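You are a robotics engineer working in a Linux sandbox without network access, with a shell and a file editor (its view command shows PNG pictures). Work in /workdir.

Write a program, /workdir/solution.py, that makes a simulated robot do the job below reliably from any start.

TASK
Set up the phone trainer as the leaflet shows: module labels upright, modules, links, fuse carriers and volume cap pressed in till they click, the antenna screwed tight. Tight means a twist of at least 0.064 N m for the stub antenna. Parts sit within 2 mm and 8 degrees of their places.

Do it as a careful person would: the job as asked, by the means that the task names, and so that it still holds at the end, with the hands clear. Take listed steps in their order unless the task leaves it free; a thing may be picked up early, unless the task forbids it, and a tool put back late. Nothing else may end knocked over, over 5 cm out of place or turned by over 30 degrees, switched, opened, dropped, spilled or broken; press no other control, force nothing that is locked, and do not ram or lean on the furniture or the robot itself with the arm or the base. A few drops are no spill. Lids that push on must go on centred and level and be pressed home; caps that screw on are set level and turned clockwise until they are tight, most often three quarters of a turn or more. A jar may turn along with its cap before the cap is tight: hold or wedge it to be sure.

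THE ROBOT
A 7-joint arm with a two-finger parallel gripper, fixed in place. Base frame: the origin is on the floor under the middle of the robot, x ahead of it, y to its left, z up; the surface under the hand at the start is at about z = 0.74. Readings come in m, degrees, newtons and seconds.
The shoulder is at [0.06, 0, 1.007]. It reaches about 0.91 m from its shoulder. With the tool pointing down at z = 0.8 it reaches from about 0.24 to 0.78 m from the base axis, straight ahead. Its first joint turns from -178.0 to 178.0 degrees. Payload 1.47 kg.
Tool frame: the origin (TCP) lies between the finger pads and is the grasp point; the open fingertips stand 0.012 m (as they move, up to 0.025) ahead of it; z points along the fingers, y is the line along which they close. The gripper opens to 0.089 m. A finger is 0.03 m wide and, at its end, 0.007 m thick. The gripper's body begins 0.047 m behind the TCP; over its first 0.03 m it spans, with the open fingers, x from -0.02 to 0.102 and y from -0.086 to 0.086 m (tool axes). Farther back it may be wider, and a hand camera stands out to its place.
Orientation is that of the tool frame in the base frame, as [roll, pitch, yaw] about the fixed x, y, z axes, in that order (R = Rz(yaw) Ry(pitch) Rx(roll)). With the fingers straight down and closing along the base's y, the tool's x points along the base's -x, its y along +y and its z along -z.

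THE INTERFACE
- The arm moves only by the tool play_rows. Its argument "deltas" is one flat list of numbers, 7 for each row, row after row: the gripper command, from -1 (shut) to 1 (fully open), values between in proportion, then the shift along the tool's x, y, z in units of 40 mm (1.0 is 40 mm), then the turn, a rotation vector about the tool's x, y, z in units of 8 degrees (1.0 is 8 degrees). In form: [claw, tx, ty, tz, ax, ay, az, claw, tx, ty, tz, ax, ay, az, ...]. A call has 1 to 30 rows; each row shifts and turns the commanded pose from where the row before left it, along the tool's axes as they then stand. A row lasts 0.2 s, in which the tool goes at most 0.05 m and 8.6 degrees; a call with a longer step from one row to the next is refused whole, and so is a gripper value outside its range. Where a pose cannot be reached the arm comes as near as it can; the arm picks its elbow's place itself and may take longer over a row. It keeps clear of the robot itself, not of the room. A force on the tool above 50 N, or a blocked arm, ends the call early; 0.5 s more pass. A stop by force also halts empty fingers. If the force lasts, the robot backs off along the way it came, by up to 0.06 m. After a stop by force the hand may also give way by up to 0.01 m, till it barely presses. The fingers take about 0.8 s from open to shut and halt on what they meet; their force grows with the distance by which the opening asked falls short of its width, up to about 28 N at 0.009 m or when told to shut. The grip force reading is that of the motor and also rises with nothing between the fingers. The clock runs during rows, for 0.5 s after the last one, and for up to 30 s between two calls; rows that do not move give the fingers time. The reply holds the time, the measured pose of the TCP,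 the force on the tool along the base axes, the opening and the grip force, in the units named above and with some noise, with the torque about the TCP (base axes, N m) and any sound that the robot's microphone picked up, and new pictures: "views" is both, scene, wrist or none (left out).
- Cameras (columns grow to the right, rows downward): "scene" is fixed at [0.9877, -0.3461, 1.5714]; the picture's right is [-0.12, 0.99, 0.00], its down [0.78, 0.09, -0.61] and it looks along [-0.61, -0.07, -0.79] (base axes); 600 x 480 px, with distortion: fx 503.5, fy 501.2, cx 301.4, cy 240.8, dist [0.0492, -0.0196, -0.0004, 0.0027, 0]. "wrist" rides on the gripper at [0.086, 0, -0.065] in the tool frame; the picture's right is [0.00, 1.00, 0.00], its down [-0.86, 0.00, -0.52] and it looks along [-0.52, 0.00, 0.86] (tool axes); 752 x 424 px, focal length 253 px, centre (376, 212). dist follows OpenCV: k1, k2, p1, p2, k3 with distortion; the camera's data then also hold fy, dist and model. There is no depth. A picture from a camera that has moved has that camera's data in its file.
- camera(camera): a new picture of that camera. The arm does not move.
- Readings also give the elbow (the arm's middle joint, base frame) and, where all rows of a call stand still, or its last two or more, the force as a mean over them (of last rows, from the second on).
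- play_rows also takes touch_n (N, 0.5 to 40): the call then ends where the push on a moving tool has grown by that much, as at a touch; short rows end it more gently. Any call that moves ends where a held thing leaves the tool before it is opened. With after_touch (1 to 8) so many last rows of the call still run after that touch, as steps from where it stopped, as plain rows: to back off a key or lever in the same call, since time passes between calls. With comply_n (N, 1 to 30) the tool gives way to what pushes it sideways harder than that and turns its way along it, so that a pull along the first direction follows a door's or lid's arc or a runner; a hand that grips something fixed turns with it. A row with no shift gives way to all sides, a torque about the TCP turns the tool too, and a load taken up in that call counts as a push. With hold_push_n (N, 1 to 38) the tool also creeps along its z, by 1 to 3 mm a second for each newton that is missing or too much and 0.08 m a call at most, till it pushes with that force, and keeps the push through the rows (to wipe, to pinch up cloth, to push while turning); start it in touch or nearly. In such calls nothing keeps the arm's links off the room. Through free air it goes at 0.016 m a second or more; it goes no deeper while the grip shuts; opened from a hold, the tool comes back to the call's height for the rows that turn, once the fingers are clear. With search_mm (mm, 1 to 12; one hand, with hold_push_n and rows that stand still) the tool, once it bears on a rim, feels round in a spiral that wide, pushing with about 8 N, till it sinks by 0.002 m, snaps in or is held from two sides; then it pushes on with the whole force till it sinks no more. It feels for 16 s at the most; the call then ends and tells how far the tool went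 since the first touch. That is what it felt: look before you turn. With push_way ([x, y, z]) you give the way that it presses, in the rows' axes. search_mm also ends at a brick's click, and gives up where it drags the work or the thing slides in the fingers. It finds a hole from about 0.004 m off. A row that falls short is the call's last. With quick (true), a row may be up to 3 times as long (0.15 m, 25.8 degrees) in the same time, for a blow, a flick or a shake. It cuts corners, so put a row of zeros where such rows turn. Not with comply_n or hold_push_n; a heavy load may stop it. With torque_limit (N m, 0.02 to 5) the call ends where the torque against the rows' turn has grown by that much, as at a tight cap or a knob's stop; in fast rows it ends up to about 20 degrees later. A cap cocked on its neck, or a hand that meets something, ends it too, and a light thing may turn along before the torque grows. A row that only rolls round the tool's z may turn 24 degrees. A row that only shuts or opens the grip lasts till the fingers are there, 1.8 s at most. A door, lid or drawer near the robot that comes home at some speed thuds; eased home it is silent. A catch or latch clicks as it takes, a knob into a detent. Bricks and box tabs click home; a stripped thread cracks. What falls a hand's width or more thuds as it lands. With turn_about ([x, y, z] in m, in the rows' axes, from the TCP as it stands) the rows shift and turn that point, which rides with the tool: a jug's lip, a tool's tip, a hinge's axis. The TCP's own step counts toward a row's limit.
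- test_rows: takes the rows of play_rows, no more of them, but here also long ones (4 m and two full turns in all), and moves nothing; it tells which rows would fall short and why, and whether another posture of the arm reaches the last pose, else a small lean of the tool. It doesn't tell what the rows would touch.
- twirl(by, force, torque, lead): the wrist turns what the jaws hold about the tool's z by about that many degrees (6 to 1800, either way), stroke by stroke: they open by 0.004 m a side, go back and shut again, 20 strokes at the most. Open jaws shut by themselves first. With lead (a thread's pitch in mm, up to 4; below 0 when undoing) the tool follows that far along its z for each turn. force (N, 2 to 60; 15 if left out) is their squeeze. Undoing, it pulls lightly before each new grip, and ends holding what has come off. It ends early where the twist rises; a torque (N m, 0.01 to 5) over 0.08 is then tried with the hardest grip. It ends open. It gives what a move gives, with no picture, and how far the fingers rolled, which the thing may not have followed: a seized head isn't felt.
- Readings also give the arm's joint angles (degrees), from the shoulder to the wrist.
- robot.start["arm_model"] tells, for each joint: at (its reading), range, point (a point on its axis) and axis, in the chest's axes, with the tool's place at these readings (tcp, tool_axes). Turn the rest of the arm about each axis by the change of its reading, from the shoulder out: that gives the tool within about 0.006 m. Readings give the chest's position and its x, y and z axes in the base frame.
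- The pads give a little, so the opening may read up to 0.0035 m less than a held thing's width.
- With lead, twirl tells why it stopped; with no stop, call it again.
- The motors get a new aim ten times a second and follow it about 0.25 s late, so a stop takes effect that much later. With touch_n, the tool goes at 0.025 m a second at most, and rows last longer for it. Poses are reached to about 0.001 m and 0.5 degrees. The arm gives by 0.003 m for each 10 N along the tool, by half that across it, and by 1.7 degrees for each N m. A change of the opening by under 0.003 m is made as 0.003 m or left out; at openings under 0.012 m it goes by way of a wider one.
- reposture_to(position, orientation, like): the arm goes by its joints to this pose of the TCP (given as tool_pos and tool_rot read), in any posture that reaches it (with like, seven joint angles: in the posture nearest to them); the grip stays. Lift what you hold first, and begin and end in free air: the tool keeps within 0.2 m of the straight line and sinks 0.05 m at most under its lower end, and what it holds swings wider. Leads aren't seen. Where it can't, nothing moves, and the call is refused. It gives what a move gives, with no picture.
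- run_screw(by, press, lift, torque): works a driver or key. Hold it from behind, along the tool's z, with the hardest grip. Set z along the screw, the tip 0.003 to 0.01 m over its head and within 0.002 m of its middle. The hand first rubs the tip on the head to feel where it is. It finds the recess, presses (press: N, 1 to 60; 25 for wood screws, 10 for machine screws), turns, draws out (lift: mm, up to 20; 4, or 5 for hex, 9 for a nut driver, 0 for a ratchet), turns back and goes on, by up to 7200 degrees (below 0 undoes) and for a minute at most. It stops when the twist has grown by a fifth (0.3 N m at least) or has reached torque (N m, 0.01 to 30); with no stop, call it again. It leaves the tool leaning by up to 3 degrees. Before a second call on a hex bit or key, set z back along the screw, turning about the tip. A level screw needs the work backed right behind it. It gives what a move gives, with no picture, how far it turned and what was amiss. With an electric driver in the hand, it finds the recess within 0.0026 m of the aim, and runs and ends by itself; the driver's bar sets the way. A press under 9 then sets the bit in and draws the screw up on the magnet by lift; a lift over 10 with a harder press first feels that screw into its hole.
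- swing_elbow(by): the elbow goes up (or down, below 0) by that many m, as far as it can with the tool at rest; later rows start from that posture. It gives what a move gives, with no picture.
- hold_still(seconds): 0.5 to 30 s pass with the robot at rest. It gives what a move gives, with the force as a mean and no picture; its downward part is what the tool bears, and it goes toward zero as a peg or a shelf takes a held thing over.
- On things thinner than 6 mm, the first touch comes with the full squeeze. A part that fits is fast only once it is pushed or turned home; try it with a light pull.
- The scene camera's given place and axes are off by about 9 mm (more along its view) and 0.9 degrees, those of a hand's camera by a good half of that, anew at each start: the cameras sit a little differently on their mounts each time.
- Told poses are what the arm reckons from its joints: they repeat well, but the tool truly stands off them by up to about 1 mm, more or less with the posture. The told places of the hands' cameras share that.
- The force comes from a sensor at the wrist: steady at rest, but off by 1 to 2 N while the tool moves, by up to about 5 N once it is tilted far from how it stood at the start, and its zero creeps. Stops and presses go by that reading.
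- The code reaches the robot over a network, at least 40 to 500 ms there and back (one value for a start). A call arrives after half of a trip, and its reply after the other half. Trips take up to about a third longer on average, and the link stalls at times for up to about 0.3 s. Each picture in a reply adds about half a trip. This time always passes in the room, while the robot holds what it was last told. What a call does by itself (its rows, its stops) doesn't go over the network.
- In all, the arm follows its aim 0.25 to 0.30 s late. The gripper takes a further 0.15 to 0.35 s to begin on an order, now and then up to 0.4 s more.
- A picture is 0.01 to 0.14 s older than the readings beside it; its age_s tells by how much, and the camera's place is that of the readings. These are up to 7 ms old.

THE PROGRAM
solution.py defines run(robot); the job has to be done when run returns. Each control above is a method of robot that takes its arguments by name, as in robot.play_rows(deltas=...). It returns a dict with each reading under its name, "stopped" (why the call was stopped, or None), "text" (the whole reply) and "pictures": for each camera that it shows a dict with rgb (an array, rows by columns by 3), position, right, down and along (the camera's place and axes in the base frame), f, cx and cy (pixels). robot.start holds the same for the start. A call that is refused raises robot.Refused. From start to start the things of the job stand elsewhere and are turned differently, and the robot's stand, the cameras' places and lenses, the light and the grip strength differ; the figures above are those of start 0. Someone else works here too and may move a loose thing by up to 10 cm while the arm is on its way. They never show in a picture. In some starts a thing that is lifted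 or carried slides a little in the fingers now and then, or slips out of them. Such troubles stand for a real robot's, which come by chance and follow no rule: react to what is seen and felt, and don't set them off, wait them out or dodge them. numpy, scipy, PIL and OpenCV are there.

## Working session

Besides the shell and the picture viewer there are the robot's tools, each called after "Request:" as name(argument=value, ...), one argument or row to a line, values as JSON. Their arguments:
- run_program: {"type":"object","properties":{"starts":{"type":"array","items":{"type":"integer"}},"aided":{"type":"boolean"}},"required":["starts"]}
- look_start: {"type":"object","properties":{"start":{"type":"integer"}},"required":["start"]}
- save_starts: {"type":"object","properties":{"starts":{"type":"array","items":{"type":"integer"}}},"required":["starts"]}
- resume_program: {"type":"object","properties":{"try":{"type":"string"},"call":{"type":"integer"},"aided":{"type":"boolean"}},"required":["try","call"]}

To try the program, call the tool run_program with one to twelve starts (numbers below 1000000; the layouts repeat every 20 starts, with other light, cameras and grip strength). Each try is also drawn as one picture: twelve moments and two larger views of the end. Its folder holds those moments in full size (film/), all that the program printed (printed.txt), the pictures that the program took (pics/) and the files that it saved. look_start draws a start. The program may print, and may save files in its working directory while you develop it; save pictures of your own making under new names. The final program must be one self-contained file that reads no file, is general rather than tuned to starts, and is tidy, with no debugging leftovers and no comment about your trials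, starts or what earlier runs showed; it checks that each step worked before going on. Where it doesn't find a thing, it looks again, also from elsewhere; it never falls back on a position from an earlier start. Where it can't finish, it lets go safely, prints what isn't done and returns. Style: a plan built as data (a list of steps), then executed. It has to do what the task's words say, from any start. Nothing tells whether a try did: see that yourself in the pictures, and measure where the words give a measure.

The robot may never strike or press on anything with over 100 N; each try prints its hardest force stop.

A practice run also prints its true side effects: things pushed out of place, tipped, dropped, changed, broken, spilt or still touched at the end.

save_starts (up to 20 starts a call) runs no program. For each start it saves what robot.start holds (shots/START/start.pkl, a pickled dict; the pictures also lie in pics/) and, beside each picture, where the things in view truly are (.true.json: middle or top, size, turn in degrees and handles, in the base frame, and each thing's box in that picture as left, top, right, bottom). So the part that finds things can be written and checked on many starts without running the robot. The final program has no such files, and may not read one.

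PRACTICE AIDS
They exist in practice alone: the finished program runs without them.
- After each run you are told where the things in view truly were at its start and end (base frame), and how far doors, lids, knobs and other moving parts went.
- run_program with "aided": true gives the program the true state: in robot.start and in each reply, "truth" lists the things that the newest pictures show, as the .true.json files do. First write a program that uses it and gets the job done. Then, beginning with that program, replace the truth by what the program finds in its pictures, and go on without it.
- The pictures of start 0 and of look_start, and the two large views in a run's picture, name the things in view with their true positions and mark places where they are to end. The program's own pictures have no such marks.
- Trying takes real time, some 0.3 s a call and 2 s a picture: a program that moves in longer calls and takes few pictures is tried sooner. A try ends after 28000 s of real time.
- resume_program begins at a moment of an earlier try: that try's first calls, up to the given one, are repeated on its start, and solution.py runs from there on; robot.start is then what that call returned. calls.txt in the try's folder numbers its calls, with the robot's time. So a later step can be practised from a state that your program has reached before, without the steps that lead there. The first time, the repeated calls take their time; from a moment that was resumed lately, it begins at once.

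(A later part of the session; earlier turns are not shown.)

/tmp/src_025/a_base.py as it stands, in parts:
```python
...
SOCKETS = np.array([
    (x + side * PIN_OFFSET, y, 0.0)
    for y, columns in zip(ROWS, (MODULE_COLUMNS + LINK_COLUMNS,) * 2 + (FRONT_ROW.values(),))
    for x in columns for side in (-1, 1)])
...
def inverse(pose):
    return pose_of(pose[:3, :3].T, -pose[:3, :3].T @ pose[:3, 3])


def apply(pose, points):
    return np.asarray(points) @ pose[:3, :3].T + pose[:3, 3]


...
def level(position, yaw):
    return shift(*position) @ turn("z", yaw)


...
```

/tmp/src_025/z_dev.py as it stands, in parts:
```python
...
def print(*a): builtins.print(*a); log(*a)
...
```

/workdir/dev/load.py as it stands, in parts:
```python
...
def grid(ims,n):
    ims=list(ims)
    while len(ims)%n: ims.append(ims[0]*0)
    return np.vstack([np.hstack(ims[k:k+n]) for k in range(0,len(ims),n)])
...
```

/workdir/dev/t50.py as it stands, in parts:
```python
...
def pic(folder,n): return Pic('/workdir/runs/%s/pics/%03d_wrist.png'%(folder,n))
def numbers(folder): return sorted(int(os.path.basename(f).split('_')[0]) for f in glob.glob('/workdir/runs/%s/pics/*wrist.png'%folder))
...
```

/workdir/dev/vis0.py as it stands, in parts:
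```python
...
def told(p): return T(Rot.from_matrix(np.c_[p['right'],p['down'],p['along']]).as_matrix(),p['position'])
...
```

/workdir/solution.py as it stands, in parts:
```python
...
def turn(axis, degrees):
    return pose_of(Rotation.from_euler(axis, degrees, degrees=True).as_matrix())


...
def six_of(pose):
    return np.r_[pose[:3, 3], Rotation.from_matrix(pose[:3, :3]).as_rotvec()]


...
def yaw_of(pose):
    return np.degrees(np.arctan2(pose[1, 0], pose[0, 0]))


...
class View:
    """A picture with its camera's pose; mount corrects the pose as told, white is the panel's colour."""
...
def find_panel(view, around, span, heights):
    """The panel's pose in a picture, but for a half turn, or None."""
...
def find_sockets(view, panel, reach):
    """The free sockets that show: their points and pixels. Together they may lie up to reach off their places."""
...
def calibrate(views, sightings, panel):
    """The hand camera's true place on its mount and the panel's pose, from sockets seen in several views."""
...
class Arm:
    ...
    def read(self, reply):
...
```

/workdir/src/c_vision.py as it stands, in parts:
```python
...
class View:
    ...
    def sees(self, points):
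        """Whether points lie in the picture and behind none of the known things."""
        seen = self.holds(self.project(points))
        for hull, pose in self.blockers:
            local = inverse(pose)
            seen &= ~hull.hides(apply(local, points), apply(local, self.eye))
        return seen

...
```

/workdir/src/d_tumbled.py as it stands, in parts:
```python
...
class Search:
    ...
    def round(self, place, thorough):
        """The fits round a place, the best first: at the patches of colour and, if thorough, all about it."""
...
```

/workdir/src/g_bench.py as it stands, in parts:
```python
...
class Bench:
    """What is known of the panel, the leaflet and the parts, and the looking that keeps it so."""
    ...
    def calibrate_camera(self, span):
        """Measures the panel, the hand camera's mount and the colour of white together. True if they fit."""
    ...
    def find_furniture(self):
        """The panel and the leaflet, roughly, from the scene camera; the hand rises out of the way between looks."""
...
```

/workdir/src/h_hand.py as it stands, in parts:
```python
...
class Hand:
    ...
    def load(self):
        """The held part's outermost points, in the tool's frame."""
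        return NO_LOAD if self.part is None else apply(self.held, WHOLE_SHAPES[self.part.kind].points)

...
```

Request:
run_program(
  starts=[22,30,31,32,33,34,35,36,37,38,39,42],
)

```text
start 22: the program ran to its end; ended at 1030 s after 574 calls; force stops 1, the hardest at 50 N; side effects: none; picture: runs/027_start22/film.png
truly, at the start (base frame, m): phone trainer panel middle [0.417, -0.495, 0.764], turned 44.0 degrees; orange charger module middle [0.216, -0.678, 0.762], turned 44.0 degrees; green battery module middle [0.069, -0.711, 0.762], turned 44.0 degrees; red power module middle [0.226, -0.78, 0.762], turned 44.0 degrees; blue processor module middle [0.16, -0.621, 0.762], turned 44.0 degrees; teal display module middle [0.17, -0.723, 0.762], turned 44.0 degrees; yellow audio module middle [0.272, -0.735, 0.762], turned 44.0 degrees; purple memory module middle [0.114, -0.666, 0.762], turned 44.0 degrees; white radio module middle [0.125, -0.768, 0.762], turned 44.0 degrees; black bridging link middle [0.491, -0.26, 0.761], turned 44.0 degrees; black bridging link middle [0.577, -0.176, 0.761], turned 44.0 degrees; black bridging link middle [0.578, -0.263, 0.761], turned 44.0 degrees; black bridging link middle [0.62, -0.221, 0.761], turned 44.0 degrees; black bridging link middle [0.578, -0.349, 0.761], turned 44.0 degrees; black bridging link middle [0.664, -0.351, 0.761], turned 44.0 degrees; red bridging link middle [0.534, -0.218, 0.761], turned 44.0 degrees
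truly, at the end (base frame, m): phone trainer panel middle [0.417, -0.495, 0.764], turned 44.0 degrees; orange charger module middle [0.284, -0.538, 0.781], turned 44.0 degrees; green battery module middle [0.344, -0.48, 0.78], turned 44.0 degrees; red power module middle [0.404, -0.421, 0.781], turned 44.0 degrees; blue processor module middle [0.463, -0.362, 0.781], turned 44.0 degrees; teal display module middle [0.327, -0.583, 0.781], turned 44.0 degrees; yellow audio module middle [0.387, -0.524, 0.78], turned 44.0 degrees; purple memory module middle [0.447, -0.465, 0.78], turned 44.0 degrees; white radio module middle [0.507, -0.406, 0.78], turned 44.0 degrees; black bridging link middle [0.374, -0.45, 0.78], turned 44.0 degrees; black bridging link middle [0.477, -0.436, 0.78], turned 45.0 degrees; black bridging link middle [0.434, -0.391, 0.78], turned 45.0 degrees; black bridging link middle [0.417, -0.495, 0.78], turned 44.0 degrees; black bridging link middle [0.314, -0.509, 0.78], turned 45.0 degrees; black bridging link middle [0.357, -0.553, 0.78], turned 44.0 degrees; red bridging link middle [0.515, -0.488, 0.78], turned 44.0 degrees

start 30: the program ran to its end; ended at 1188 s after 554 calls; force stops 5, the hardest at 50 N; side effects: none; picture: runs/027_start30/film.png
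truly, at the start (base frame, m): phone trainer panel middle [0.414, -0.484, 0.764], turned 45.0 degrees; orange charger module middle [0.214, -0.67, 0.762], turned 45.0 degrees; green battery module middle [0.067, -0.704, 0.762], turned 45.0 degrees; red power module middle [0.226, -0.771, 0.762], turned 45.0 degrees; blue processor module middle [0.158, -0.613, 0.762], turned 45.0 degrees; teal display module middle [0.169, -0.715, 0.762], turned 45.0 degrees; yellow audio module middle [0.271, -0.726, 0.762], turned 45.0 degrees; purple memory module middle [0.112, -0.658, 0.762], turned 45.0 degrees; white radio module middle [0.124, -0.76, 0.762], turned 45.0 degrees; black bridging link middle [0.486, -0.25, 0.761], turned 45.0 degrees; black bridging link middle [0.571, -0.165, 0.761], turned 45.0 degrees; black bridging link middle [0.572, -0.251, 0.761], turned 45.0 degrees; black bridging link middle [0.614, -0.209, 0.761], turned 45.0 degrees; black bridging link middle [0.573, -0.337, 0.761], turned 45.0 degrees; black bridging link middle [0.66, -0.339, 0.761], turned 45.0 degrees; red bridging link middle [0.528, -0.207, 0.761], turned 45.0 degrees
truly, at the end (base frame, m): phone trainer panel middle [0.413, -0.484, 0.764], turned 45.0 degrees; orange charger module middle [0.281, -0.529, 0.781], turned 45.0 degrees; green battery module middle [0.34, -0.47, 0.781], turned 45.0 degrees; red power module middle [0.399, -0.41, 0.781], turned 45.0 degrees; blue processor module middle [0.458, -0.351, 0.781], turned 45.0 degrees; teal display module middle [0.325, -0.573, 0.781], turned 45.0 degrees; yellow audio module middle [0.384, -0.514, 0.781], turned 45.0 degrees; purple memory module middle [0.443, -0.454, 0.781], turned 45.0 degrees; white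 radio module middle [0.503, -0.395, 0.781], turned 45.0 degrees; black bridging link middle [0.37, -0.44, 0.78], turned 45.0 degrees; black bridging link middle [0.473, -0.425, 0.78], turned 47.0 degrees; black bridging link middle [0.429, -0.381, 0.78], turned 46.0 degrees; black bridging link middle [0.413, -0.484, 0.78], turned 45.0 degrees; black bridging link middle [0.31, -0.5, 0.78], turned 44.0 degrees; black bridging link middle [0.354, -0.544, 0.78], turned 45.0 degrees; red bridging link middle [0.511, -0.477, 0.78], turned 46.0 degrees

start 31: the program ran to its end; ended at 1120 s after 590 calls; force stops 2, the hardest at 50 N; side effects: none; picture: runs/027_start31/film.png
truly, at the start (base frame, m): phone trainer panel middle [0.414, -0.484, 0.764], turned 45.0 degrees; orange charger module middle [0.214, -0.67, 0.762], turned 45.0 degrees; green battery module middle [0.067, -0.704, 0.762], turned 45.0 degrees; red power module middle [0.226, -0.771, 0.762], turned 45.0 degrees; blue processor module middle [0.158, -0.613, 0.762], turned 45.0 degrees; teal display module middle [0.169, -0.715, 0.762], turned 45.0 degrees; yellow audio module middle [0.271, -0.726, 0.762], turned 45.0 degrees; purple memory module middle [0.112, -0.658, 0.762], turned 45.0 degrees; white radio module middle [0.124, -0.76, 0.762], turned 45.0 degrees; black bridging link middle [0.486, -0.25, 0.761], turned 45.0 degrees; black bridging link middle [0.571, -0.165, 0.761], turned 45.0 degrees; black bridging link middle [0.572, -0.251, 0.761], turned 45.0 degrees; black bridging link middle [0.614, -0.209, 0.761], turned 45.0 degrees; black bridging link middle [0.573, -0.337, 0.761], turned 45.0 degrees; black bridging link middle [0.66, -0.339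, 0.761], turned 45.0 degrees; red bridging link middle [0.528, -0.207, 0.761], turned 45.0 degrees
truly, at the end (base frame, m): phone trainer panel middle [0.414, -0.484, 0.764], turned 45.0 degrees; orange charger module middle [0.281, -0.529, 0.781], turned 45.0 degrees; green battery module middle [0.34, -0.47, 0.781], turned 45.0 degrees; red power module middle [0.4, -0.411, 0.781], turned 45.0 degrees; blue processor module middle [0.459, -0.351, 0.781], turned 45.0 degrees; teal display module middle [0.325, -0.573, 0.781], turned 45.0 degrees; yellow audio module middle [0.384, -0.514, 0.781], turned 45.0 degrees; purple memory module middle [0.444, -0.454, 0.781], turned 45.0 degrees; white radio module middle [0.503, -0.395, 0.781], turned 45.0 degrees; black bridging link middle [0.37, -0.44, 0.78], turned 45.0 degrees; black bridging link middle [0.473, -0.425, 0.78], turned 45.0 degrees; black bridging link middle [0.429, -0.381, 0.78], turned 45.0 degrees; black bridging link middle [0.414, -0.484, 0.78], turned 45.0 degrees; black bridging link middle [0.311, -0.5, 0.78], turned 45.0 degrees; black bridging link middle [0.354, -0.544, 0.78], turned 44.0 degrees; red bridging link middle [0.511, -0.477, 0.78], turned 45.0 degrees
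The black antenna: it has slipped out of the fingers.

start 32: the program ran to its end; ended at 997 s after 561 calls; force stops 4, the hardest at 50 N; side effects: none; picture: runs/027_start32/film.png
truly, at the start (base frame, m): phone trainer panel middle [0.414, -0.484, 0.764], turned 45.0 degrees; orange charger module middle [0.214, -0.67, 0.762], turned 45.0 degrees; green battery module middle [0.067, -0.704, 0.762], turned 45.0 degrees; red power module middle [0.226, -0.771, 0.762], turned 45.0 degrees; blue processor module middle [0.158, -0.613, 0.762], turned 45.0 degrees; teal display module middle [0.169, -0.715, 0.762], turned 45.0 degrees; yellow audio module middle [0.271, -0.726, 0.762], turned 45.0 degrees; purple memory module middle [0.112, -0.658, 0.762], turned 45.0 degrees; white radio module middle [0.124, -0.76, 0.762], turned 45.0 degrees; black bridging link middle [0.486, -0.25, 0.761], turned 45.0 degrees; black bridging link middle [0.571, -0.165, 0.761], turned 45.0 degrees; black bridging link middle [0.572, -0.251, 0.761], turned 45.0 degrees; black bridging link middle [0.614, -0.209, 0.761], turned 45.0 degrees; black bridging link middle [0.573, -0.337, 0.761], turned 45.0 degrees; black bridging link middle [0.66, -0.339, 0.761], turned 45.0 degrees; red bridging link middle [0.528, -0.207, 0.761], turned 45.0 degrees
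truly, at the end (base frame, m): phone trainer panel middle [0.414, -0.484, 0.764], turned 45.0 degrees; orange charger module middle [0.281, -0.53, 0.781], turned 45.0 degrees; green battery module middle [0.34, -0.47, 0.781], turned 45.0 degrees; red power module middle [0.399, -0.411, 0.78], turned 45.0 degrees; blue processor module middle [0.458, -0.351, 0.78], turned 45.0 degrees; teal display module middle [0.325, -0.573, 0.781], turned 45.0 degrees; yellow audio module middle [0.384, -0.514, 0.781], turned 45.0 degrees; purple memory module middle [0.443, -0.455, 0.781], turned 45.0 degrees; white radio module middle [0.502, -0.395, 0.781], turned 45.0 degrees; black bridging link middle [0.37, -0.441, 0.78], turned 45.0 degrees; black bridging link middle [0.473, -0.425, 0.78], turned 45.0 degrees; black bridging link middle [0.429, -0.381, 0.78], turned 45.0 degrees; black bridging link middle [0.414, -0.484, 0.78], turned 45.0 degrees; black bridging link middle [0.31, -0.5, 0.78], turned 45.0 degrees; black bridging link middle [0.354, -0.544, 0.78], turned 45.0 degrees; red bridging link middle [0.511, -0.477, 0.78], turned 45.0 degrees

start 33: the program ran to its end; ended at 1087 s after 522 calls; force stops 0; side effects: none; picture: runs/027_start33/film.png
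truly, at the start (base frame, m): phone trainer panel middle [0.414, -0.484, 0.764], turned 45.0 degrees; orange charger module middle [0.214, -0.67, 0.762], turned 45.0 degrees; green battery module middle [0.067, -0.704, 0.762], turned 45.0 degrees; red power module middle [0.226, -0.771, 0.762], turned 45.0 degrees; blue processor module middle [0.158, -0.613, 0.762], turned 45.0 degrees; teal display module middle [0.169, -0.715, 0.762], turned 45.0 degrees; yellow audio module middle [0.271, -0.726, 0.762], turned 45.0 degrees; purple memory module middle [0.112, -0.658, 0.762], turned 45.0 degrees; white radio module middle [0.124, -0.76, 0.762], turned 45.0 degrees; black bridging link middle [0.486, -0.25, 0.761], turned 45.0 degrees; black bridging link middle [0.571, -0.165, 0.761], turned 45.0 degrees; black bridging link middle [0.572, -0.251, 0.761], turned 45.0 degrees; black bridging link middle [0.614, -0.209, 0.761], turned 45.0 degrees; black bridging link middle [0.573, -0.337, 0.761], turned 45.0 degrees; black bridging link middle [0.66, -0.339, 0.761], turned 45.0 degrees; red bridging link middle [0.528, -0.207, 0.761], turned 45.0 degrees
truly, at the end (base frame, m): phone trainer panel middle [0.413, -0.484, 0.764], turned 45.0 degrees; orange charger module middle [0.281, -0.529, 0.781], turned 45.0 degrees; green battery module middle [0.34, -0.47, 0.781], turned 45.0 degrees; red power module middle [0.399, -0.411, 0.78], turned 45.0 degrees; blue processor module middle [0.459, -0.351, 0.781], turned 45.0 degrees; teal display module middle [0.325, -0.573, 0.781], turned 45.0 degrees; yellow audio module middle [0.384, -0.514, 0.781], turned 45.0 degrees; purple memory module middle [0.443, -0.454, 0.78], turned 45.0 degrees; white radio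 module middle [0.503, -0.395, 0.781], turned 45.0 degrees; black bridging link middle [0.37, -0.44, 0.78], turned 45.0 degrees; black bridging link middle [0.473, -0.425, 0.78], turned 45.0 degrees; black bridging link middle [0.429, -0.381, 0.78], turned 45.0 degrees; black bridging link middle [0.413, -0.484, 0.78], turned 45.0 degrees; black bridging link middle [0.31, -0.5, 0.78], turned 45.0 degrees; black bridging link middle [0.354, -0.543, 0.78], turned 45.0 degrees; red bridging link middle [0.511, -0.477, 0.78], turned 45.0 degrees

start 34: the program ran to its end; ended at 1125 s after 577 calls; force stops 1, the hardest at 50 N; side effects: none; picture: runs/027_start34/film.png
truly, at the start (base frame, m): phone trainer panel middle [0.414, -0.484, 0.764], turned 45.0 degrees; orange charger module middle [0.214, -0.67, 0.762], turned 45.0 degrees; green battery module middle [0.067, -0.704, 0.762], turned 45.0 degrees; red power module middle [0.226, -0.771, 0.762], turned 45.0 degrees; blue processor module middle [0.158, -0.613, 0.762], turned 45.0 degrees; teal display module middle [0.169, -0.715, 0.762], turned 45.0 degrees; yellow audio module middle [0.271, -0.726, 0.762], turned 45.0 degrees; purple memory module middle [0.112, -0.658, 0.762], turned 45.0 degrees; white radio module middle [0.124, -0.76, 0.762], turned 45.0 degrees; black bridging link middle [0.486, -0.25, 0.761], turned 45.0 degrees; black bridging link middle [0.571, -0.165, 0.761], turned 45.0 degrees; black bridging link middle [0.572, -0.251, 0.761], turned 45.0 degrees; black bridging link middle [0.614, -0.209, 0.761], turned 45.0 degrees; black bridging link middle [0.573, -0.337, 0.761], turned 45.0 degrees; black bridging link middle [0.66, -0.339, 0.761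], turned 45.0 degrees; red bridging link middle [0.528, -0.207, 0.761], turned 45.0 degrees
truly, at the end (base frame, m): phone trainer panel middle [0.414, -0.484, 0.764], turned 45.0 degrees; orange charger module middle [0.281, -0.529, 0.78], turned 45.0 degrees; green battery module middle [0.34, -0.47, 0.781], turned 45.0 degrees; red power module middle [0.4, -0.41, 0.781], turned 45.0 degrees; blue processor module middle [0.459, -0.351, 0.781], turned 45.0 degrees; teal display module middle [0.325, -0.573, 0.781], turned 45.0 degrees; yellow audio module middle [0.384, -0.514, 0.781], turned 45.0 degrees; purple memory module middle [0.443, -0.454, 0.781], turned 45.0 degrees; white radio module middle [0.503, -0.395, 0.781], turned 45.0 degrees; black bridging link middle [0.37, -0.44, 0.78], turned 45.0 degrees; black bridging link middle [0.473, -0.425, 0.78], turned 46.0 degrees; black bridging link middle [0.429, -0.381, 0.78], turned 45.0 degrees; black bridging link middle [0.414, -0.484, 0.78], turned 46.0 degrees; black bridging link middle [0.31, -0.5, 0.78], turned 46.0 degrees; black bridging link middle [0.354, -0.543, 0.78], turned 45.0 degrees; red bridging link middle [0.511, -0.477, 0.78], turned 46.0 degrees

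start 35: the program ran to its end; ended at 1136 s after 577 calls; force stops 1, the hardest at 50 N; side effects: none; picture: runs/027_start35/film.png
truly, at the start (base frame, m): phone trainer panel middle [0.414, -0.484, 0.764], turned 45.0 degrees; orange charger module middle [0.214, -0.67, 0.762], turned 45.0 degrees; green battery module middle [0.067, -0.704, 0.762], turned 45.0 degrees; red power module middle [0.226, -0.771, 0.762], turned 45.0 degrees; blue processor module middle [0.158, -0.613, 0.762], turned 45.0 degrees; teal display module middle [0.169, -0.715, 0.762], turned 45.0 degrees; yellow audio module middle [0.271, -0.726, 0.762], turned 45.0 degrees; purple memory module middle [0.112, -0.658, 0.762], turned 45.0 degrees; white radio module middle [0.124, -0.76, 0.762], turned 45.0 degrees; black bridging link middle [0.486, -0.25, 0.761], turned 45.0 degrees; black bridging link middle [0.571, -0.165, 0.761], turned 45.0 degrees; black bridging link middle [0.572, -0.251, 0.761], turned 45.0 degrees; black bridging link middle [0.614, -0.209, 0.761], turned 45.0 degrees; black bridging link middle [0.573, -0.337, 0.761], turned 45.0 degrees; black bridging link middle [0.66, -0.339, 0.761], turned 45.0 degrees; red bridging link middle [0.528, -0.207, 0.761], turned 45.0 degrees
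truly, at the end (base frame, m): phone trainer panel middle [0.414, -0.484, 0.764], turned 45.0 degrees; orange charger module middle [0.281, -0.529, 0.781], turned 45.0 degrees; green battery module middle [0.34, -0.47, 0.78], turned 45.0 degrees; red power module middle [0.4, -0.41, 0.781], turned 45.0 degrees; blue processor module middle [0.459, -0.351, 0.78], turned 45.0 degrees; teal display module middle [0.325, -0.573, 0.781], turned 45.0 degrees; yellow audio module middle [0.384, -0.513, 0.78], turned 45.0 degrees; purple memory module middle [0.443, -0.454, 0.781], turned 45.0 degrees; white radio module middle [0.503, -0.395, 0.781], turned 45.0 degrees; black bridging link middle [0.37, -0.44, 0.78], turned 45.0 degrees; black bridging link middle [0.473, -0.424, 0.78], turned 45.0 degrees; black bridging link middle [0.429, -0.381, 0.78], turned 45.0 degrees; black bridging link middle [0.414, -0.484, 0.78], turned 45.0 degrees; black bridging link middle [0.31, -0.499, 0.78], turned 45.0 degrees; black bridging link middle [0.354, -0.543, 0.78], turned 45.0 degrees; red bridging link middle [0.511, -0.477, 0.78], turned 45.0 degrees

start 36: the program ran to its end; ended at 61 s after 30 calls; force stops 0; side effects: none; picture: runs/027_start36/film.png
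truly, at the start (base frame, m): phone trainer panel middle [0.414, -0.484, 0.764], turned 45.0 degrees; orange charger module middle [0.214, -0.67, 0.762], turned 45.0 degrees; green battery module middle [0.067, -0.704, 0.762], turned 45.0 degrees; red power module middle [0.226, -0.771, 0.762], turned 45.0 degrees; blue processor module middle [0.158, -0.613, 0.762], turned 45.0 degrees; teal display module middle [0.169, -0.715, 0.762], turned 45.0 degrees; yellow audio module middle [0.271, -0.726, 0.762], turned 45.0 degrees; purple memory module middle [0.112, -0.658, 0.762], turned 45.0 degrees; white radio module middle [0.124, -0.76, 0.762], turned 45.0 degrees; black bridging link middle [0.486, -0.25, 0.761], turned 45.0 degrees; black bridging link middle [0.571, -0.165, 0.761], turned 45.0 degrees; black bridging link middle [0.572, -0.251, 0.761], turned 45.0 degrees; black bridging link middle [0.614, -0.209, 0.761], turned 45.0 degrees; black bridging link middle [0.573, -0.337, 0.761], turned 45.0 degrees; black bridging link middle [0.66, -0.339, 0.761], turned 45.0 degrees; red bridging link middle [0.528, -0.207, 0.761], turned 45.0 degrees
truly, at the end (base frame, m): phone trainer panel middle [0.414, -0.484, 0.764], turned 45.0 degrees; orange charger module middle [0.214, -0.67, 0.762], turned 45.0 degrees; green battery module middle [0.067, -0.704, 0.762], turned 45.0 degrees; red power module middle [0.226, -0.771, 0.762], turned 45.0 degrees; teal display module middle [0.169, -0.715, 0.762], turned 45.0 degrees; yellow audio module middle [0.271, -0.726, 0.762], turned 45.0 degrees; white radio module middle [0.124, -0.76, 0.762], turned 45.0 degrees; black bridging link middle [0.486, -0.25, 0.761], turned 45.0 degrees; black bridging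 link middle [0.571, -0.165, 0.761], turned 45.0 degrees; black bridging link middle [0.572, -0.251, 0.761], turned 45.0 degrees; black bridging link middle [0.614, -0.209, 0.761], turned 45.0 degrees; black bridging link middle [0.573, -0.337, 0.761], turned 45.0 degrees; black bridging link middle [0.66, -0.339, 0.761], turned 45.0 degrees; red bridging link middle [0.528, -0.207, 0.761], turned 45.0 degrees; red bridging link middle [0.617, -0.381, 0.761], turned 45.0 degrees; grey fuse carrier middle [0.53, -0.293, 0.761], turned 45.0 degrees
Stopped: the hand camera cannot be calibrated.
Not done: the orange module of step 2.
Not done: the green module of step 2.
Not done: the red module of step 2.
Not done: the blue module of step 2.
Not done: the teal module of step 3.
Not done: the yellow module of step 3.
Not done: the purple module of step 3.
Not done: the white module of step 3.
Not done: the black link of step 4.
Not done: the black link of step 4.
Not done: the black link of step 4.
Not done: the black link of step 4.
Not done: the black link of step 4.
Not done: the black link of step 4.
Not done: the red link of step 5.
Not done: the red link of step 5.
Not done: the grey fuse carrier of step 6.
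Not done: the grey fuse carrier of step 6.
Not done: the black volume cap of step 7.
Not done: the black antenna of step 7.

start 37: the program ran to its end; ended at 1393 s after 688 calls; force stops 1, the hardest at 50 N; side effects: none; picture: runs/027_start37/film.png
truly, at the start (base frame, m): phone trainer panel middle [0.414, -0.484, 0.764], turned 45.0 degrees; orange charger module middle [0.214, -0.67, 0.762], turned 45.0 degrees; green battery module middle [0.067, -0.704, 0.762], turned 45.0 degrees; red power module middle [0.226, -0.771, 0.762], turned 45.0 degrees; blue processor module middle [0.158, -0.613, 0.762], turned 45.0 degrees; teal display module middle [0.169, -0.715, 0.762], turned 45.0 degrees; yellow audio module middle [0.271, -0.726, 0.762], turned 45.0 degrees; purple memory module middle [0.112, -0.658, 0.762], turned 45.0 degrees; white radio module middle [0.124, -0.76, 0.762], turned 45.0 degrees; black bridging link middle [0.486, -0.25, 0.761], turned 45.0 degrees; black bridging link middle [0.571, -0.165, 0.761], turned 45.0 degrees; black bridging link middle [0.572, -0.251, 0.761], turned 45.0 degrees; black bridging link middle [0.614, -0.209, 0.761], turned 45.0 degrees; black bridging link middle [0.573, -0.337, 0.761], turned 45.0 degrees; black bridging link middle [0.66, -0.339, 0.761], turned 45.0 degrees; red bridging link middle [0.528, -0.207, 0.761], turned 45.0 degrees
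truly, at the end (base frame, m): phone trainer panel middle [0.414, -0.484, 0.764], turned 45.0 degrees; orange charger module middle [0.281, -0.53, 0.78], turned 45.0 degrees; green battery module middle [0.34, -0.47, 0.781], turned 45.0 degrees; red power module middle [0.4, -0.411, 0.78], turned 45.0 degrees; blue processor module middle [0.459, -0.351, 0.781], turned 45.0 degrees; teal display module middle [0.325, -0.573, 0.781], turned 45.0 degrees; yellow audio module middle [0.384, -0.514, 0.781], turned 45.0 degrees; purple memory module middle [0.444, -0.455, 0.781], turned 45.0 degrees; white radio module middle [0.503, -0.395, 0.781], turned 45.0 degrees; black bridging link middle [0.37, -0.44, 0.78], turned 45.0 degrees; black bridging link middle [0.473, -0.425, 0.78], turned 46.0 degrees; black bridging link middle [0.429, -0.381, 0.78], turned 44.0 degrees; black bridging link middle [0.414, -0.484, 0.78], turned 45.0 degrees; black bridging link middle [0.311, -0.5, 0.78], turned 45.0 degrees; black bridging link middle [0.355, -0.544, 0.78], turned 45.0 degrees; red bridging link middle [0.512, -0.477, 0.78], turned 46.0 degrees
The black antenna: it has slipped out of the fingers.

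start 38: the program ran to its end; ended at 1081 s after 551 calls; force stops 2, the hardest at 50 N; side effects: none; picture: runs/027_start38/film.png
truly, at the start (base frame, m): phone trainer panel middle [0.414, -0.484, 0.764], turned 45.0 degrees; orange charger module middle [0.214, -0.67, 0.762], turned 45.0 degrees; green battery module middle [0.067, -0.704, 0.762], turned 45.0 degrees; red power module middle [0.226, -0.771, 0.762], turned 45.0 degrees; blue processor module middle [0.158, -0.613, 0.762], turned 45.0 degrees; teal display module middle [0.169, -0.715, 0.762], turned 45.0 degrees; yellow audio module middle [0.271, -0.726, 0.762], turned 45.0 degrees; purple memory module middle [0.112, -0.658, 0.762], turned 45.0 degrees; white radio module middle [0.124, -0.76, 0.762], turned 45.0 degrees; black bridging link middle [0.486, -0.25, 0.761], turned 45.0 degrees; black bridging link middle [0.571, -0.165, 0.761], turned 45.0 degrees; black bridging link middle [0.572, -0.251, 0.761], turned 45.0 degrees; black bridging link middle [0.614, -0.209, 0.761], turned 45.0 degrees; black bridging link middle [0.573, -0.337, 0.761], turned 45.0 degrees; black bridging link middle [0.66, -0.339, 0.761], turned 45.0 degrees; red bridging link middle [0.528, -0.207, 0.761], turned 45.0 degrees
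truly, at the end (base frame, m): phone trainer panel middle [0.414, -0.484, 0.764], turned 45.0 degrees; orange charger module middle [0.281, -0.529, 0.781], turned 45.0 degrees; green battery module middle [0.34, -0.47, 0.78], turned 45.0 degrees; red power module middle [0.4, -0.411, 0.781], turned 45.0 degrees; blue processor module middle [0.459, -0.351, 0.78], turned 45.0 degrees; teal display module middle [0.325, -0.573, 0.781], turned 45.0 degrees; yellow audio module middle [0.384, -0.514, 0.781], turned 45.0 degrees; purple memory module middle [0.444, -0.454, 0.781], turned 45.0 degrees; white radio module middle [0.503, -0.395, 0.78], turned 45.0 degrees; black bridging link middle [0.37, -0.44, 0.78], turned 45.0 degrees; black bridging link middle [0.473, -0.425, 0.78], turned 45.0 degrees; black bridging link middle [0.429, -0.381, 0.78], turned 45.0 degrees; black bridging link middle [0.414, -0.484, 0.78], turned 45.0 degrees; black bridging link middle [0.311, -0.5, 0.78], turned 45.0 degrees; black bridging link middle [0.354, -0.544, 0.78], turned 45.0 degrees; red bridging link middle [0.511, -0.477, 0.78], turned 45.0 degrees
The white module: it does not go in.

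start 39: the program ran to its end; ended at 1117 s after 529 calls; force stops 2, the hardest at 58 N; side effects: none; picture: runs/027_start39/film.png
truly, at the start (base frame, m): phone trainer panel middle [0.414, -0.484, 0.764], turned 45.0 degrees; orange charger module middle [0.214, -0.67, 0.762], turned 45.0 degrees; green battery module middle [0.067, -0.704, 0.762], turned 45.0 degrees; red power module middle [0.226, -0.771, 0.762], turned 45.0 degrees; blue processor module middle [0.158, -0.613, 0.762], turned 45.0 degrees; teal display module middle [0.169, -0.715, 0.762], turned 45.0 degrees; yellow audio module middle [0.271, -0.726, 0.762], turned 45.0 degrees; purple memory module middle [0.112, -0.658, 0.762], turned 45.0 degrees; white radio module middle [0.124, -0.76, 0.762], turned 45.0 degrees; black bridging link middle [0.486, -0.25, 0.761], turned 45.0 degrees; black bridging link middle [0.571, -0.165, 0.761], turned 45.0 degrees; black bridging link middle [0.572, -0.251, 0.761], turned 45.0 degrees; black bridging link middle [0.614, -0.209, 0.761], turned 45.0 degrees; black bridging link middle [0.573, -0.337, 0.761], turned 45.0 degrees; black bridging link middle [0.66, -0.339, 0.761], turned 45.0 degrees; red bridging link middle [0.528, -0.207, 0.761], turned 45.0 degrees
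truly, at the end (base frame, m): phone trainer panel middle [0.414, -0.484, 0.764], turned 45.0 degrees; orange charger module middle [0.281, -0.529, 0.781], turned 45.0 degrees; green battery module middle [0.34, -0.47, 0.781], turned 45.0 degrees; red power module middle [0.4, -0.411, 0.781], turned 45.0 degrees; blue processor module middle [0.459, -0.351, 0.78], turned 45.0 degrees; teal display module middle [0.325, -0.573, 0.781], turned 45.0 degrees; yellow audio module middle [0.384, -0.514, 0.78], turned 45.0 degrees; purple memory module middle [0.444, -0.454, 0.781], turned 45.0 degrees; white radio module middle [0.503, -0.395, 0.781], turned 45.0 degrees; black bridging link middle [0.37, -0.44, 0.78], turned 45.0 degrees; black bridging link middle [0.473, -0.425, 0.78], turned 46.0 degrees; black bridging link middle [0.429, -0.381, 0.78], turned 45.0 degrees; black bridging link middle [0.414, -0.484, 0.78], turned 45.0 degrees; black bridging link middle [0.31, -0.5, 0.78], turned 45.0 degrees; black bridging link middle [0.354, -0.544, 0.78], turned 45.0 degrees; red bridging link middle [0.511, -0.477, 0.78], turned 45.0 degrees

start 42: the program ran to its end; ended at 1204 s after 557 calls; force stops 0; side effects: none; picture: runs/027_start42/film.png
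truly, at the start (base frame, m): phone trainer panel middle [0.417, -0.495, 0.764], turned 44.0 degrees; orange charger module middle [0.216, -0.678, 0.762], turned 44.0 degrees; green battery module middle [0.069, -0.711, 0.762], turned 44.0 degrees; red power module middle [0.226, -0.78, 0.762], turned 44.0 degrees; blue processor module middle [0.16, -0.621, 0.762], turned 44.0 degrees; teal display module middle [0.17, -0.723, 0.762], turned 44.0 degrees; yellow audio module middle [0.272, -0.735, 0.762], turned 44.0 degrees; purple memory module middle [0.114, -0.666, 0.762], turned 44.0 degrees; white radio module middle [0.125, -0.768, 0.762], turned 44.0 degrees; black bridging link middle [0.491, -0.26, 0.761], turned 44.0 degrees; black bridging link middle [0.577, -0.176, 0.761], turned 44.0 degrees; black bridging link middle [0.578, -0.263, 0.761], turned 44.0 degrees; black bridging link middle [0.62, -0.221, 0.761], turned 44.0 degrees; black bridging link middle [0.578, -0.349, 0.761], turned 44.0 degrees; black bridging link middle [0.664, -0.351, 0.761], turned 44.0 degrees; red bridging link middle [0.534, -0.218, 0.761], turned 44.0 degrees
truly, at the end (base frame, m): phone trainer panel middle [0.417, -0.494, 0.764], turned 44.0 degrees; orange charger module middle [0.284, -0.538, 0.78], turned 44.0 degrees; green battery module middle [0.344, -0.479, 0.781], turned 44.0 degrees; red power module middle [0.403, -0.42, 0.781], turned 44.0 degrees; blue processor module middle [0.463, -0.362, 0.78], turned 44.0 degrees; teal display module middle [0.327, -0.582, 0.781], turned 44.0 degrees; yellow audio module middle [0.387, -0.524, 0.78], turned 44.0 degrees; purple memory module middle [0.447, -0.465, 0.781], turned 44.0 degrees; white radio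 module middle [0.507, -0.406, 0.781], turned 44.0 degrees; black bridging link middle [0.374, -0.45, 0.78], turned 44.0 degrees; black bridging link middle [0.477, -0.435, 0.78], turned 45.0 degrees; black bridging link middle [0.433, -0.391, 0.78], turned 45.0 degrees; black bridging link middle [0.417, -0.494, 0.78], turned 45.0 degrees; black bridging link middle [0.314, -0.509, 0.78], turned 45.0 degrees; black bridging link middle [0.357, -0.553, 0.78], turned 45.0 degrees; red bridging link middle [0.515, -0.488, 0.78], turned 44.0 degrees
The white module: the arm was stopped: the arm was blocked (forearm on something outside); the commanded pose is now the measured one.
```

```bash
cd /workdir; cp solution.py /tmp/solution_027.py; cat > dev/t55.py <<'EOF'
__name__='x'
exec(open('/workdir/dev/t50.py').read())
folder='027_start36'; ns=numbers(folder); print(ns)
for k in (1,6,11):
    views=[View(pic(folder,n)) for n in ns[k:k+5]]
    panel=find_panel(views[0],np.array([.414,-.484,.774]),.07,.774+np.arange(-0.021, 0.022, 0.007)); panel=min((panel,panel@turn('z',180)),key=lambda p:abs(yaw_of(p)-45))
    s=[find_sockets(v,panel,.025) for v in views]; print(panel[:3,3]*1e3,yaw_of(panel),[len(p) for p,_ in s])
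    mount,panel,miss=calibrate(views,s,panel); print(six_of(mount)*1e3,panel[:3,3]*1e3,miss)
cv2.imwrite('dev/a.png',grid([pic(folder,n)['rgb'][:,:,::-1] for n in ns[2:6]],2))
EOF
python dev/t55.py; cat runs/027_start42/printed.txt; grep -vE "^[0-9]+ [0-9.]+ s [a-z_]+$" runs/027_start42/calls.txt | head
```

```text
[0, 3, 5, 8, 10, 13, 15, 18, 20, 23, 26, 28, 31, 34, 36, 39]
[ 414.36 -480.68  761.17] 44.69522731173252 [38, 28, 28, 36, 32]
[  4.58   2.36 -14.05   2.52  -2.21  -7.91] [ 413.44 -484.5   774.58] 0.03467725377174702
[ 414.45 -480.92  761.01] 44.70383594772249 [38, 29, 28, 36, 35]
[  4.62   2.14 -13.85   2.48  -2.52  -7.49] [ 413.5  -484.59  774.36] 0.03652895621257812
[ 414.33 -481.09  760.96] 44.69680047516149 [38, 29, 28, 36, 35]
[  4.56   2.2  -13.84   2.51  -2.79  -6.98] [ 413.48 -484.61  774.36] 0.03453807008025933
The white module: the arm was stopped: the arm was blocked (forearm on something outside); the commanded pose is now the measured one.
```

View /workdir/dev/a.png

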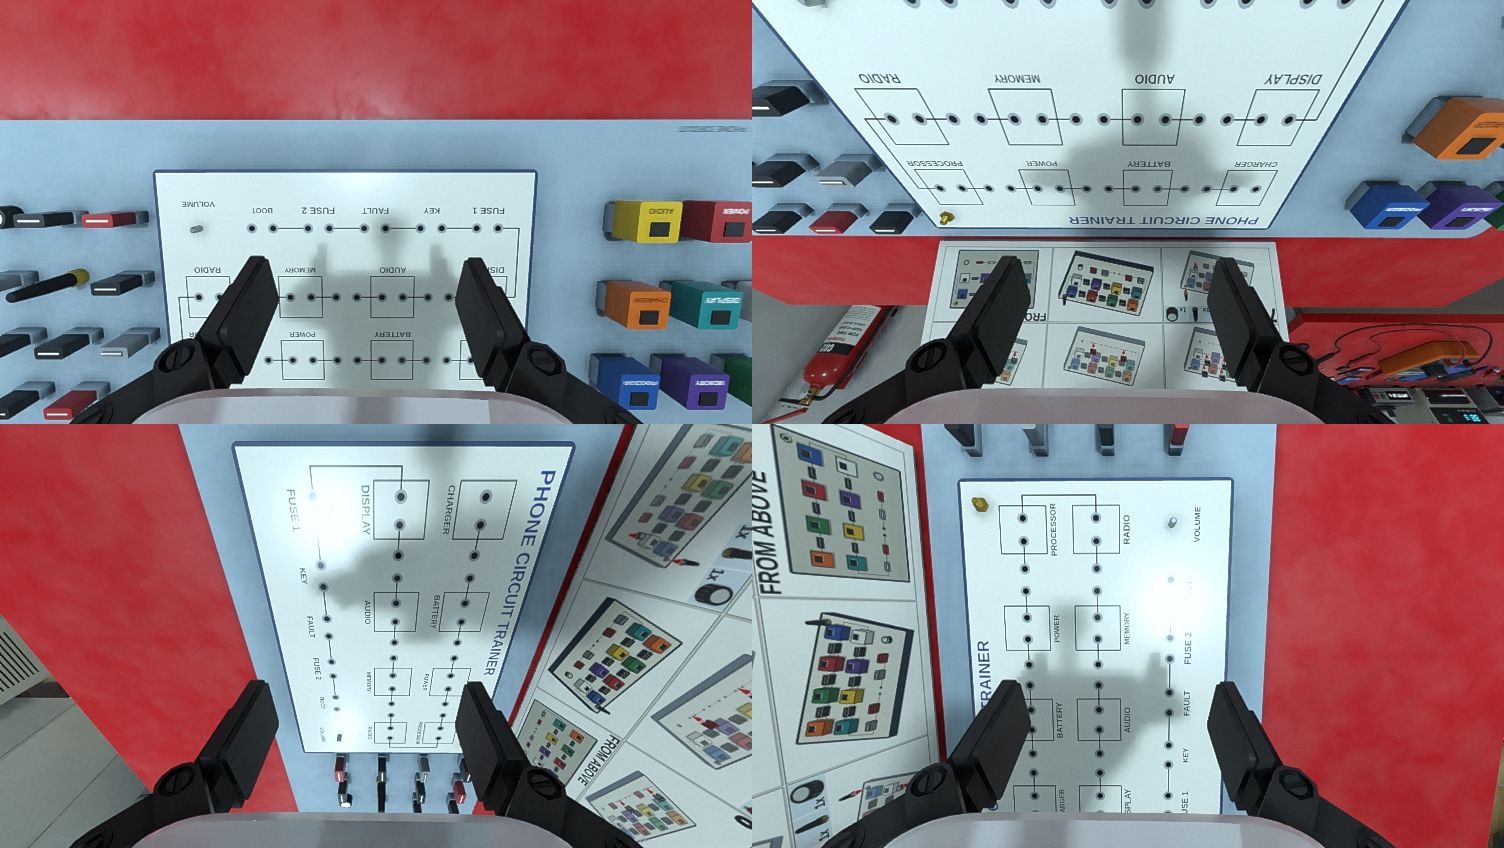

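Request:
save_starts(
  starts=[36,42],
)

```text
shots/36: start.pkl, pics/000_scene.true.json, pics/000_wrist.true.json
shots/42: start.pkl, pics/000_scene.true.json, pics/000_wrist.true.json
```

```bash
cd /workdir; cat > dev/t56.py <<'EOF'
__name__='x'
exec(open('/workdir/dev/t50.py').read())
def replay(folder):
    class Fake: start=pickle.load(open('/workdir/shots/%s/start.pkl'%folder.split('start')[1],'rb'))
    b=Bench(Fake); ns=iter(numbers(folder)[1:]); cam=inverse(b.arm.pose)@View(Fake.start['pictures']['wrist']).told
    def go(*a,**k):
        b.arm.picture=pic(folder,next(ns)); b.arm.pose=View(b.arm.picture).told@inverse(cam)
    b.go=go; return b
if len(sys.argv)>1:
    VERB=True; b=replay(sys.argv[1]); b.find_furniture(); print(b.panel[:3,3]*1e3,yaw_of(b.panel),(inverse(b.panel)@b.leaflet)[:3,3]*1e3, yaw_of(inverse(b.panel)@b.leaflet))
    fs=find_sockets
    def find_sockets(v,p,r):
        o=fs(v,p,r); print(len(o[0]),v.sees(apply(p,SOCKETS)).sum(),end='; '); return o
    print(b.calibrate_camera(.07),b.panel[:3,3]*1e3)
EOF
sleep 20; python dev/t56.py 027_start36;  python dev/t56.py 027_start42
```

```text
[ 428.42 -498.18  788.23] 45.20536087628566 [  0.09 249.09 101.49] 0.1819986411197344
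5 38; 4 30; 5 28; 6 38; 5 32; False [ 413.46 -515.84  802.3 ]
[ 403.68 -471.18  781.1 ] 45.14717421993649 [  2.48 259.76 101.65] 0.587742393286437
38 38; 27 30; 28 28; 38 38; 32 32;    . calibrated [-6.14 -5.36  5.21 -3.73  1.82  0.68] [ 416.95 -494.43  774.53] 44.56140171127256 0.03943699001058576 [38, 27, 28, 38, 32]
True [ 416.95 -494.43  774.53]
```

```bash
cd /workdir; cat > dev/t57.py <<'EOF'
__name__='x'
exec(open('/workdir/dev/t50.py').read())
folder=sys.argv[1]; panel=level((.417,-.4945,.774),44.5)
for n in numbers(folder):
    if int(sys.argv[2])<n<int(sys.argv[3]):
        v=View(pic(folder,n)); T=inverse(panel)@v.told; print(n,(T[:3,3]*1e3).round(),T[:3,2].round(2))
EOF
python dev/t57.py 027_start42 175 330; sed -n 175,260p runs/027_start42/calls.txt | awk '{printf "%s:%s:%s ",$1,$2,substr($4,1,4)}'; ls runs/027_start42/film
```

```text
180 [-335.  -53.  153.] [-0.02  0.28 -0.96]
181 [-336.  -52.   98.] [-0.    0.27 -0.96]
183 [-336.  -52.   98.] [-0.    0.27 -0.96]
186 [-127.  -63.  165.] [ 0.01  0.28 -0.96]
187 [-128.  -63.  133.] [ 0.01  0.28 -0.96]
218 [-272. -114.  165.] [-0.01  0.11 -0.99]
219 [-272. -115.  109.] [ 0.    0.1  -0.99]
220 [-272. -114.  110.] [ 0.    0.1  -0.99]
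223 [-42. -45. 177.] [-0.    0.11 -0.99]
224 [-43. -45. 146.] [-0.    0.11 -0.99]
252 [-337.    4.  129.] [-0.    0.52 -0.85]
253 [-337.    4.   75.] [ 0.    0.52 -0.85]
254 [-337.    4.   76.] [ 0.    0.52 -0.85]
258 [ 41. -86. 144.] [ 0.01  0.52 -0.86]
259 [ 41. -86. 112.] [ 0.    0.52 -0.86]
291 [  0. -27. 245.] [-0.01  0.28 -0.96]
294 [-396.  -26.  169.] [-0.01  0.02 -1.  ]
295 [-400.  -24.  115.] [-0.    0.02 -1.  ]
296 [-400.  -24.  115.] [-0.    0.02 -1.  ]
300 [126. -34. 182.] [-0.    0.02 -1.  ]
301 [127. -34. 151.] [-0.    0.02 -1.  ]
316 [303.  -8. 126.] [-0.52  0.   -0.85]
317 [303.  -7.  78.] [-0.52 -0.01 -0.86]
318 [303.  -7.  78.] [-0.52 -0.01 -0.86]
321 [  3.  62. 145.] [-0.52  0.   -0.85]
322 [  4.  62. 113.] [-0.52  0.   -0.85]
175:378.0:play 176:379.8:play 177:381.4:repo 178:382.8:play 179:385.2:play 180:388.9:play 181:391.3:play 182:393.3:play 183:395.5:repo 184:396.7:play 185:400.3:play 186:402.8:play 187:404.4:play 188:405.9:play 189:407.5:play 190:409.1:play 191:410.7:play 192:412.2:play 193:413.8:play 194:415.6:play 195:417.6:play 196:419.0:play 197:420.9:repo 198:422.9:play 199:424.8:play 200:426.4:play 201:428.0:play 202:429.6:play 203:431.2:play 204:432.9:play 205:434.4:play 206:436.0:play 207:437.6:play 208:439.6:play 209:441.0:play 210:442.8:repo 211:445.2:play 212:448.8:play 213:451.3:play 214:453.3:play 215:455.2:repo 216:456.4:play 217:459.9:play 218:462.5:play 219:464.1:play 220:465.7:play 221:467.4:play 222:468.9:play 223:470.6:play 224:472.2:play 225:473.8:play 226:475.5:play 227:477.8:play 228:479.2:play 229:481.2:play 230:483.1:play 231:485.0:play 232:486.6:play 233:488.2:play 234:489.8:play 235:491.4:play 236:493.0:play 237:494.5:play 238:496.1:play 239:497.7:play 240:499.7:play 241:501.1:play 242:503.6:play 243:506.0:repo 244:507.6:play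 245:509.0:play 246:511.6:repo 247:512.8:play 248:516.9:repo 249:518.3:play 250:520.7:play 251:525.1:play 252:527.4:play 253:529.5:play 254:532.3:repo 255:533.5:play 256:537.1:play 257:539.6:play 258:541.2:play 259:542.8:play 260:544.4:play 00_0s.png
01_35s.png
02_89s.png
03_131s.png
04_187s.png
05_261s.png
06_404s.png
07_559s.png
08_692s.png
09_812s.png
10_1002s.png
11_1204s.png
```

```bash
cd /workdir; cat > dev/t58.py <<'EOF'
import sys
L=open('/workdir/runs/%s/calls.txt'%sys.argv[1]).read().split('\n')
print(' '.join('%s:%s:%s'%(l.split()[0],l.split()[1],l.split()[3][:4]) for l in L[int(sys.argv[2]):int(sys.argv[3])]))
EOF
python dev/t58.py 027_start42 205 262; python - <<'P'
import glob,os
fs=sorted(glob.glob('/workdir/runs/027_start42/pics/*wrist.png'),key=lambda f:int(os.path.basename(f).split('_')[0]))
print([os.path.basename(f)[:3] for f in fs[:60]])
P
ls runs/025_start9/pics | grep png | head -12 | tr '\n' ' '; grep -n wrist runs/025_start9/notes.txt | head -10 | cut -c1-30
```

```text
206:436.0:play 207:437.6:play 208:439.6:play 209:441.0:play 210:442.8:repo 211:445.2:play 212:448.8:play 213:451.3:play 214:453.3:play 215:455.2:repo 216:456.4:play 217:459.9:play 218:462.5:play 219:464.1:play 220:465.7:play 221:467.4:play 222:468.9:play 223:470.6:play 224:472.2:play 225:473.8:play 226:475.5:play 227:477.8:play 228:479.2:play 229:481.2:play 230:483.1:play 231:485.0:play 232:486.6:play 233:488.2:play 234:489.8:play 235:491.4:play 236:493.0:play 237:494.5:play 238:496.1:play 239:497.7:play 240:499.7:play 241:501.1:play 242:503.6:play 243:506.0:repo 244:507.6:play 245:509.0:play 246:511.6:repo 247:512.8:play 248:516.9:repo 249:518.3:play 250:520.7:play 251:525.1:play 252:527.4:play 253:529.5:play 254:532.3:repo 255:533.5:play 256:537.1:play 257:539.6:play 258:541.2:play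 259:542.8:play 260:544.4:play 261:546.0:play 262:547.6:play
['000', '003', '005', '008', '010', '014', '016', '020', '023', '026', '029', '030', '032', '036', '037', '067', '069', '070', '074', '075', '091', '092', '093', '099', '100', '114', '116', '117', '121', '122', '148', '149', '150', '154', '155', '180', '181', '183', '186', '187', '218', '219', '220', '223', '224', '252', '253', '254', '258', '259', '291', '294', '295', '296', '300', '301', '316', '317', '318', '321']
000_scene.png 000_wrist.png 002_wrist.png 005_wrist.png 007_wrist.png 010_wrist.png 013_wrist.png 015_wrist.png 018_wrist.png 021_wrist.png 024_wrist.png 027_wrist.png 2:#2 play t6 [ -7.1  46.8 166.
4:#4 play t8 [ -1.1 -23.3  80.
6:#6 play t11 [-0.9 55.9 80.2]
8:#8 play t15 [-30.8   6.2 100
10:#10 play t20 [29.   6.1 79.
13:#12 play t25 [328.7  19.4  
16:#14 play t32 [-321.1   79.4
19:#16 play t36 [-271.7   31.3
22:#18 play t43 [288.4  94.6 1
26:#20 play t49 [-273.4   10.7
```

View /workdir/runs/027_start42/film/07_559s.png

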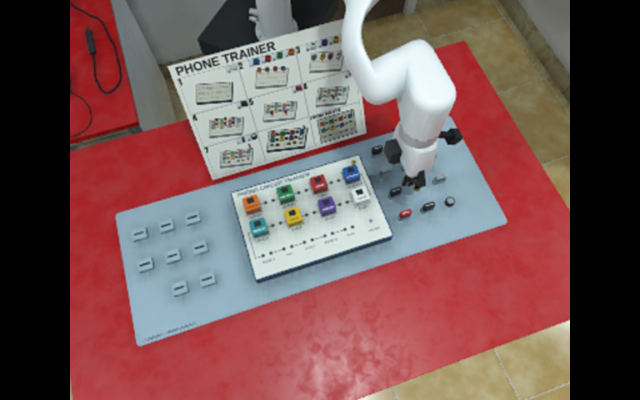

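```bash
cd /workdir; cat > solution.py <<'EOF'
import pickle
def run(robot):
    print(robot.start['text'])
    r = robot.camera(camera='scene')
    pickle.dump({k: v for k, v in robot.start.items() if k != 'pictures'}, open('at.pkl', 'wb'))
EOF
```

```text
(no output)
```

Request:
resume_program(
  try="027_start42",
  call=242,
)

```text
start 42: the program ran to its end; ended at 505 s after 1 calls; force stops 0; side effects: none; picture: runs/029_start42/film.png
truly, at the start (base frame, m): phone trainer panel middle [0.417, -0.495, 0.764], turned 44.0 degrees; orange charger module middle [0.216, -0.678, 0.762], turned 44.0 degrees; green battery module middle [0.069, -0.711, 0.762], turned 44.0 degrees; red power module middle [0.226, -0.78, 0.762], turned 44.0 degrees; blue processor module middle [0.16, -0.621, 0.762], turned 44.0 degrees; teal display module middle [0.17, -0.723, 0.762], turned 44.0 degrees; yellow audio module middle [0.272, -0.735, 0.762], turned 44.0 degrees; purple memory module middle [0.114, -0.666, 0.762], turned 44.0 degrees; white radio module middle [0.125, -0.768, 0.762], turned 44.0 degrees; black bridging link middle [0.491, -0.26, 0.761], turned 44.0 degrees; black bridging link middle [0.577, -0.176, 0.761], turned 44.0 degrees; black bridging link middle [0.578, -0.263, 0.761], turned 44.0 degrees; black bridging link middle [0.62, -0.221, 0.761], turned 44.0 degrees; black bridging link middle [0.578, -0.349, 0.761], turned 44.0 degrees; black bridging link middle [0.664, -0.351, 0.761], turned 44.0 degrees; red bridging link middle [0.534, -0.218, 0.761], turned 44.0 degrees
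truly, at the end (base frame, m): phone trainer panel middle [0.417, -0.495, 0.764], turned 44.0 degrees; orange charger module middle [0.284, -0.539, 0.78], turned 44.0 degrees; green battery module middle [0.344, -0.48, 0.781], turned 44.0 degrees; red power module middle [0.404, -0.421, 0.781], turned 44.0 degrees; blue processor module middle [0.463, -0.362, 0.78], turned 44.0 degrees; teal display module middle [0.327, -0.583, 0.781], turned 44.0 degrees; yellow audio module middle [0.387, -0.524, 0.78], turned 44.0 degrees; purple memory module middle [0.447, -0.465, 0.781], turned 44.0 degrees; white radio module middle [0.125, -0.768, 0.762], turned 44.0 degrees; black bridging link middle [0.491, -0.26, 0.761], turned 44.0 degrees; black bridging link middle [0.577, -0.176, 0.761], turned 44.0 degrees; black bridging link middle [0.577, -0.263, 0.761], turned 44.0 degrees; black bridging link middle [0.62, -0.221, 0.761], turned 44.0 degrees; black bridging link middle [0.578, -0.349, 0.761], turned 44.0 degrees; black bridging link middle [0.664, -0.351, 0.761], turned 44.0 degrees; red bridging link middle [0.534, -0.218, 0.761], turned 44.0 degrees
clock: 503.6
tool_pos: [0.4458, -0.4642, 0.9355]
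tool_rot: [-179.8, -0.1, -45.3]
force: [-0.3, 0.6, -0.2]
moment: [-0.08, -0.05, 0.01]
grip_width: 0.0
finger_force: 21.5
joint angles: [-48.3, 27.4, -2.6, 85.4, 1.5, 67.2, -5.9]
elbow: [0.1789, -0.1369, 1.2429]
joints allow a turn about the tool's z of: [190.0, -180.0]
chest position: [-0.0001, -0.0001, 1.0069]
chest axes: [[1.0, 0.0, 0.0], [0.0, 1.0, 0.0], [0.0, 0.0, 1.0]]
```

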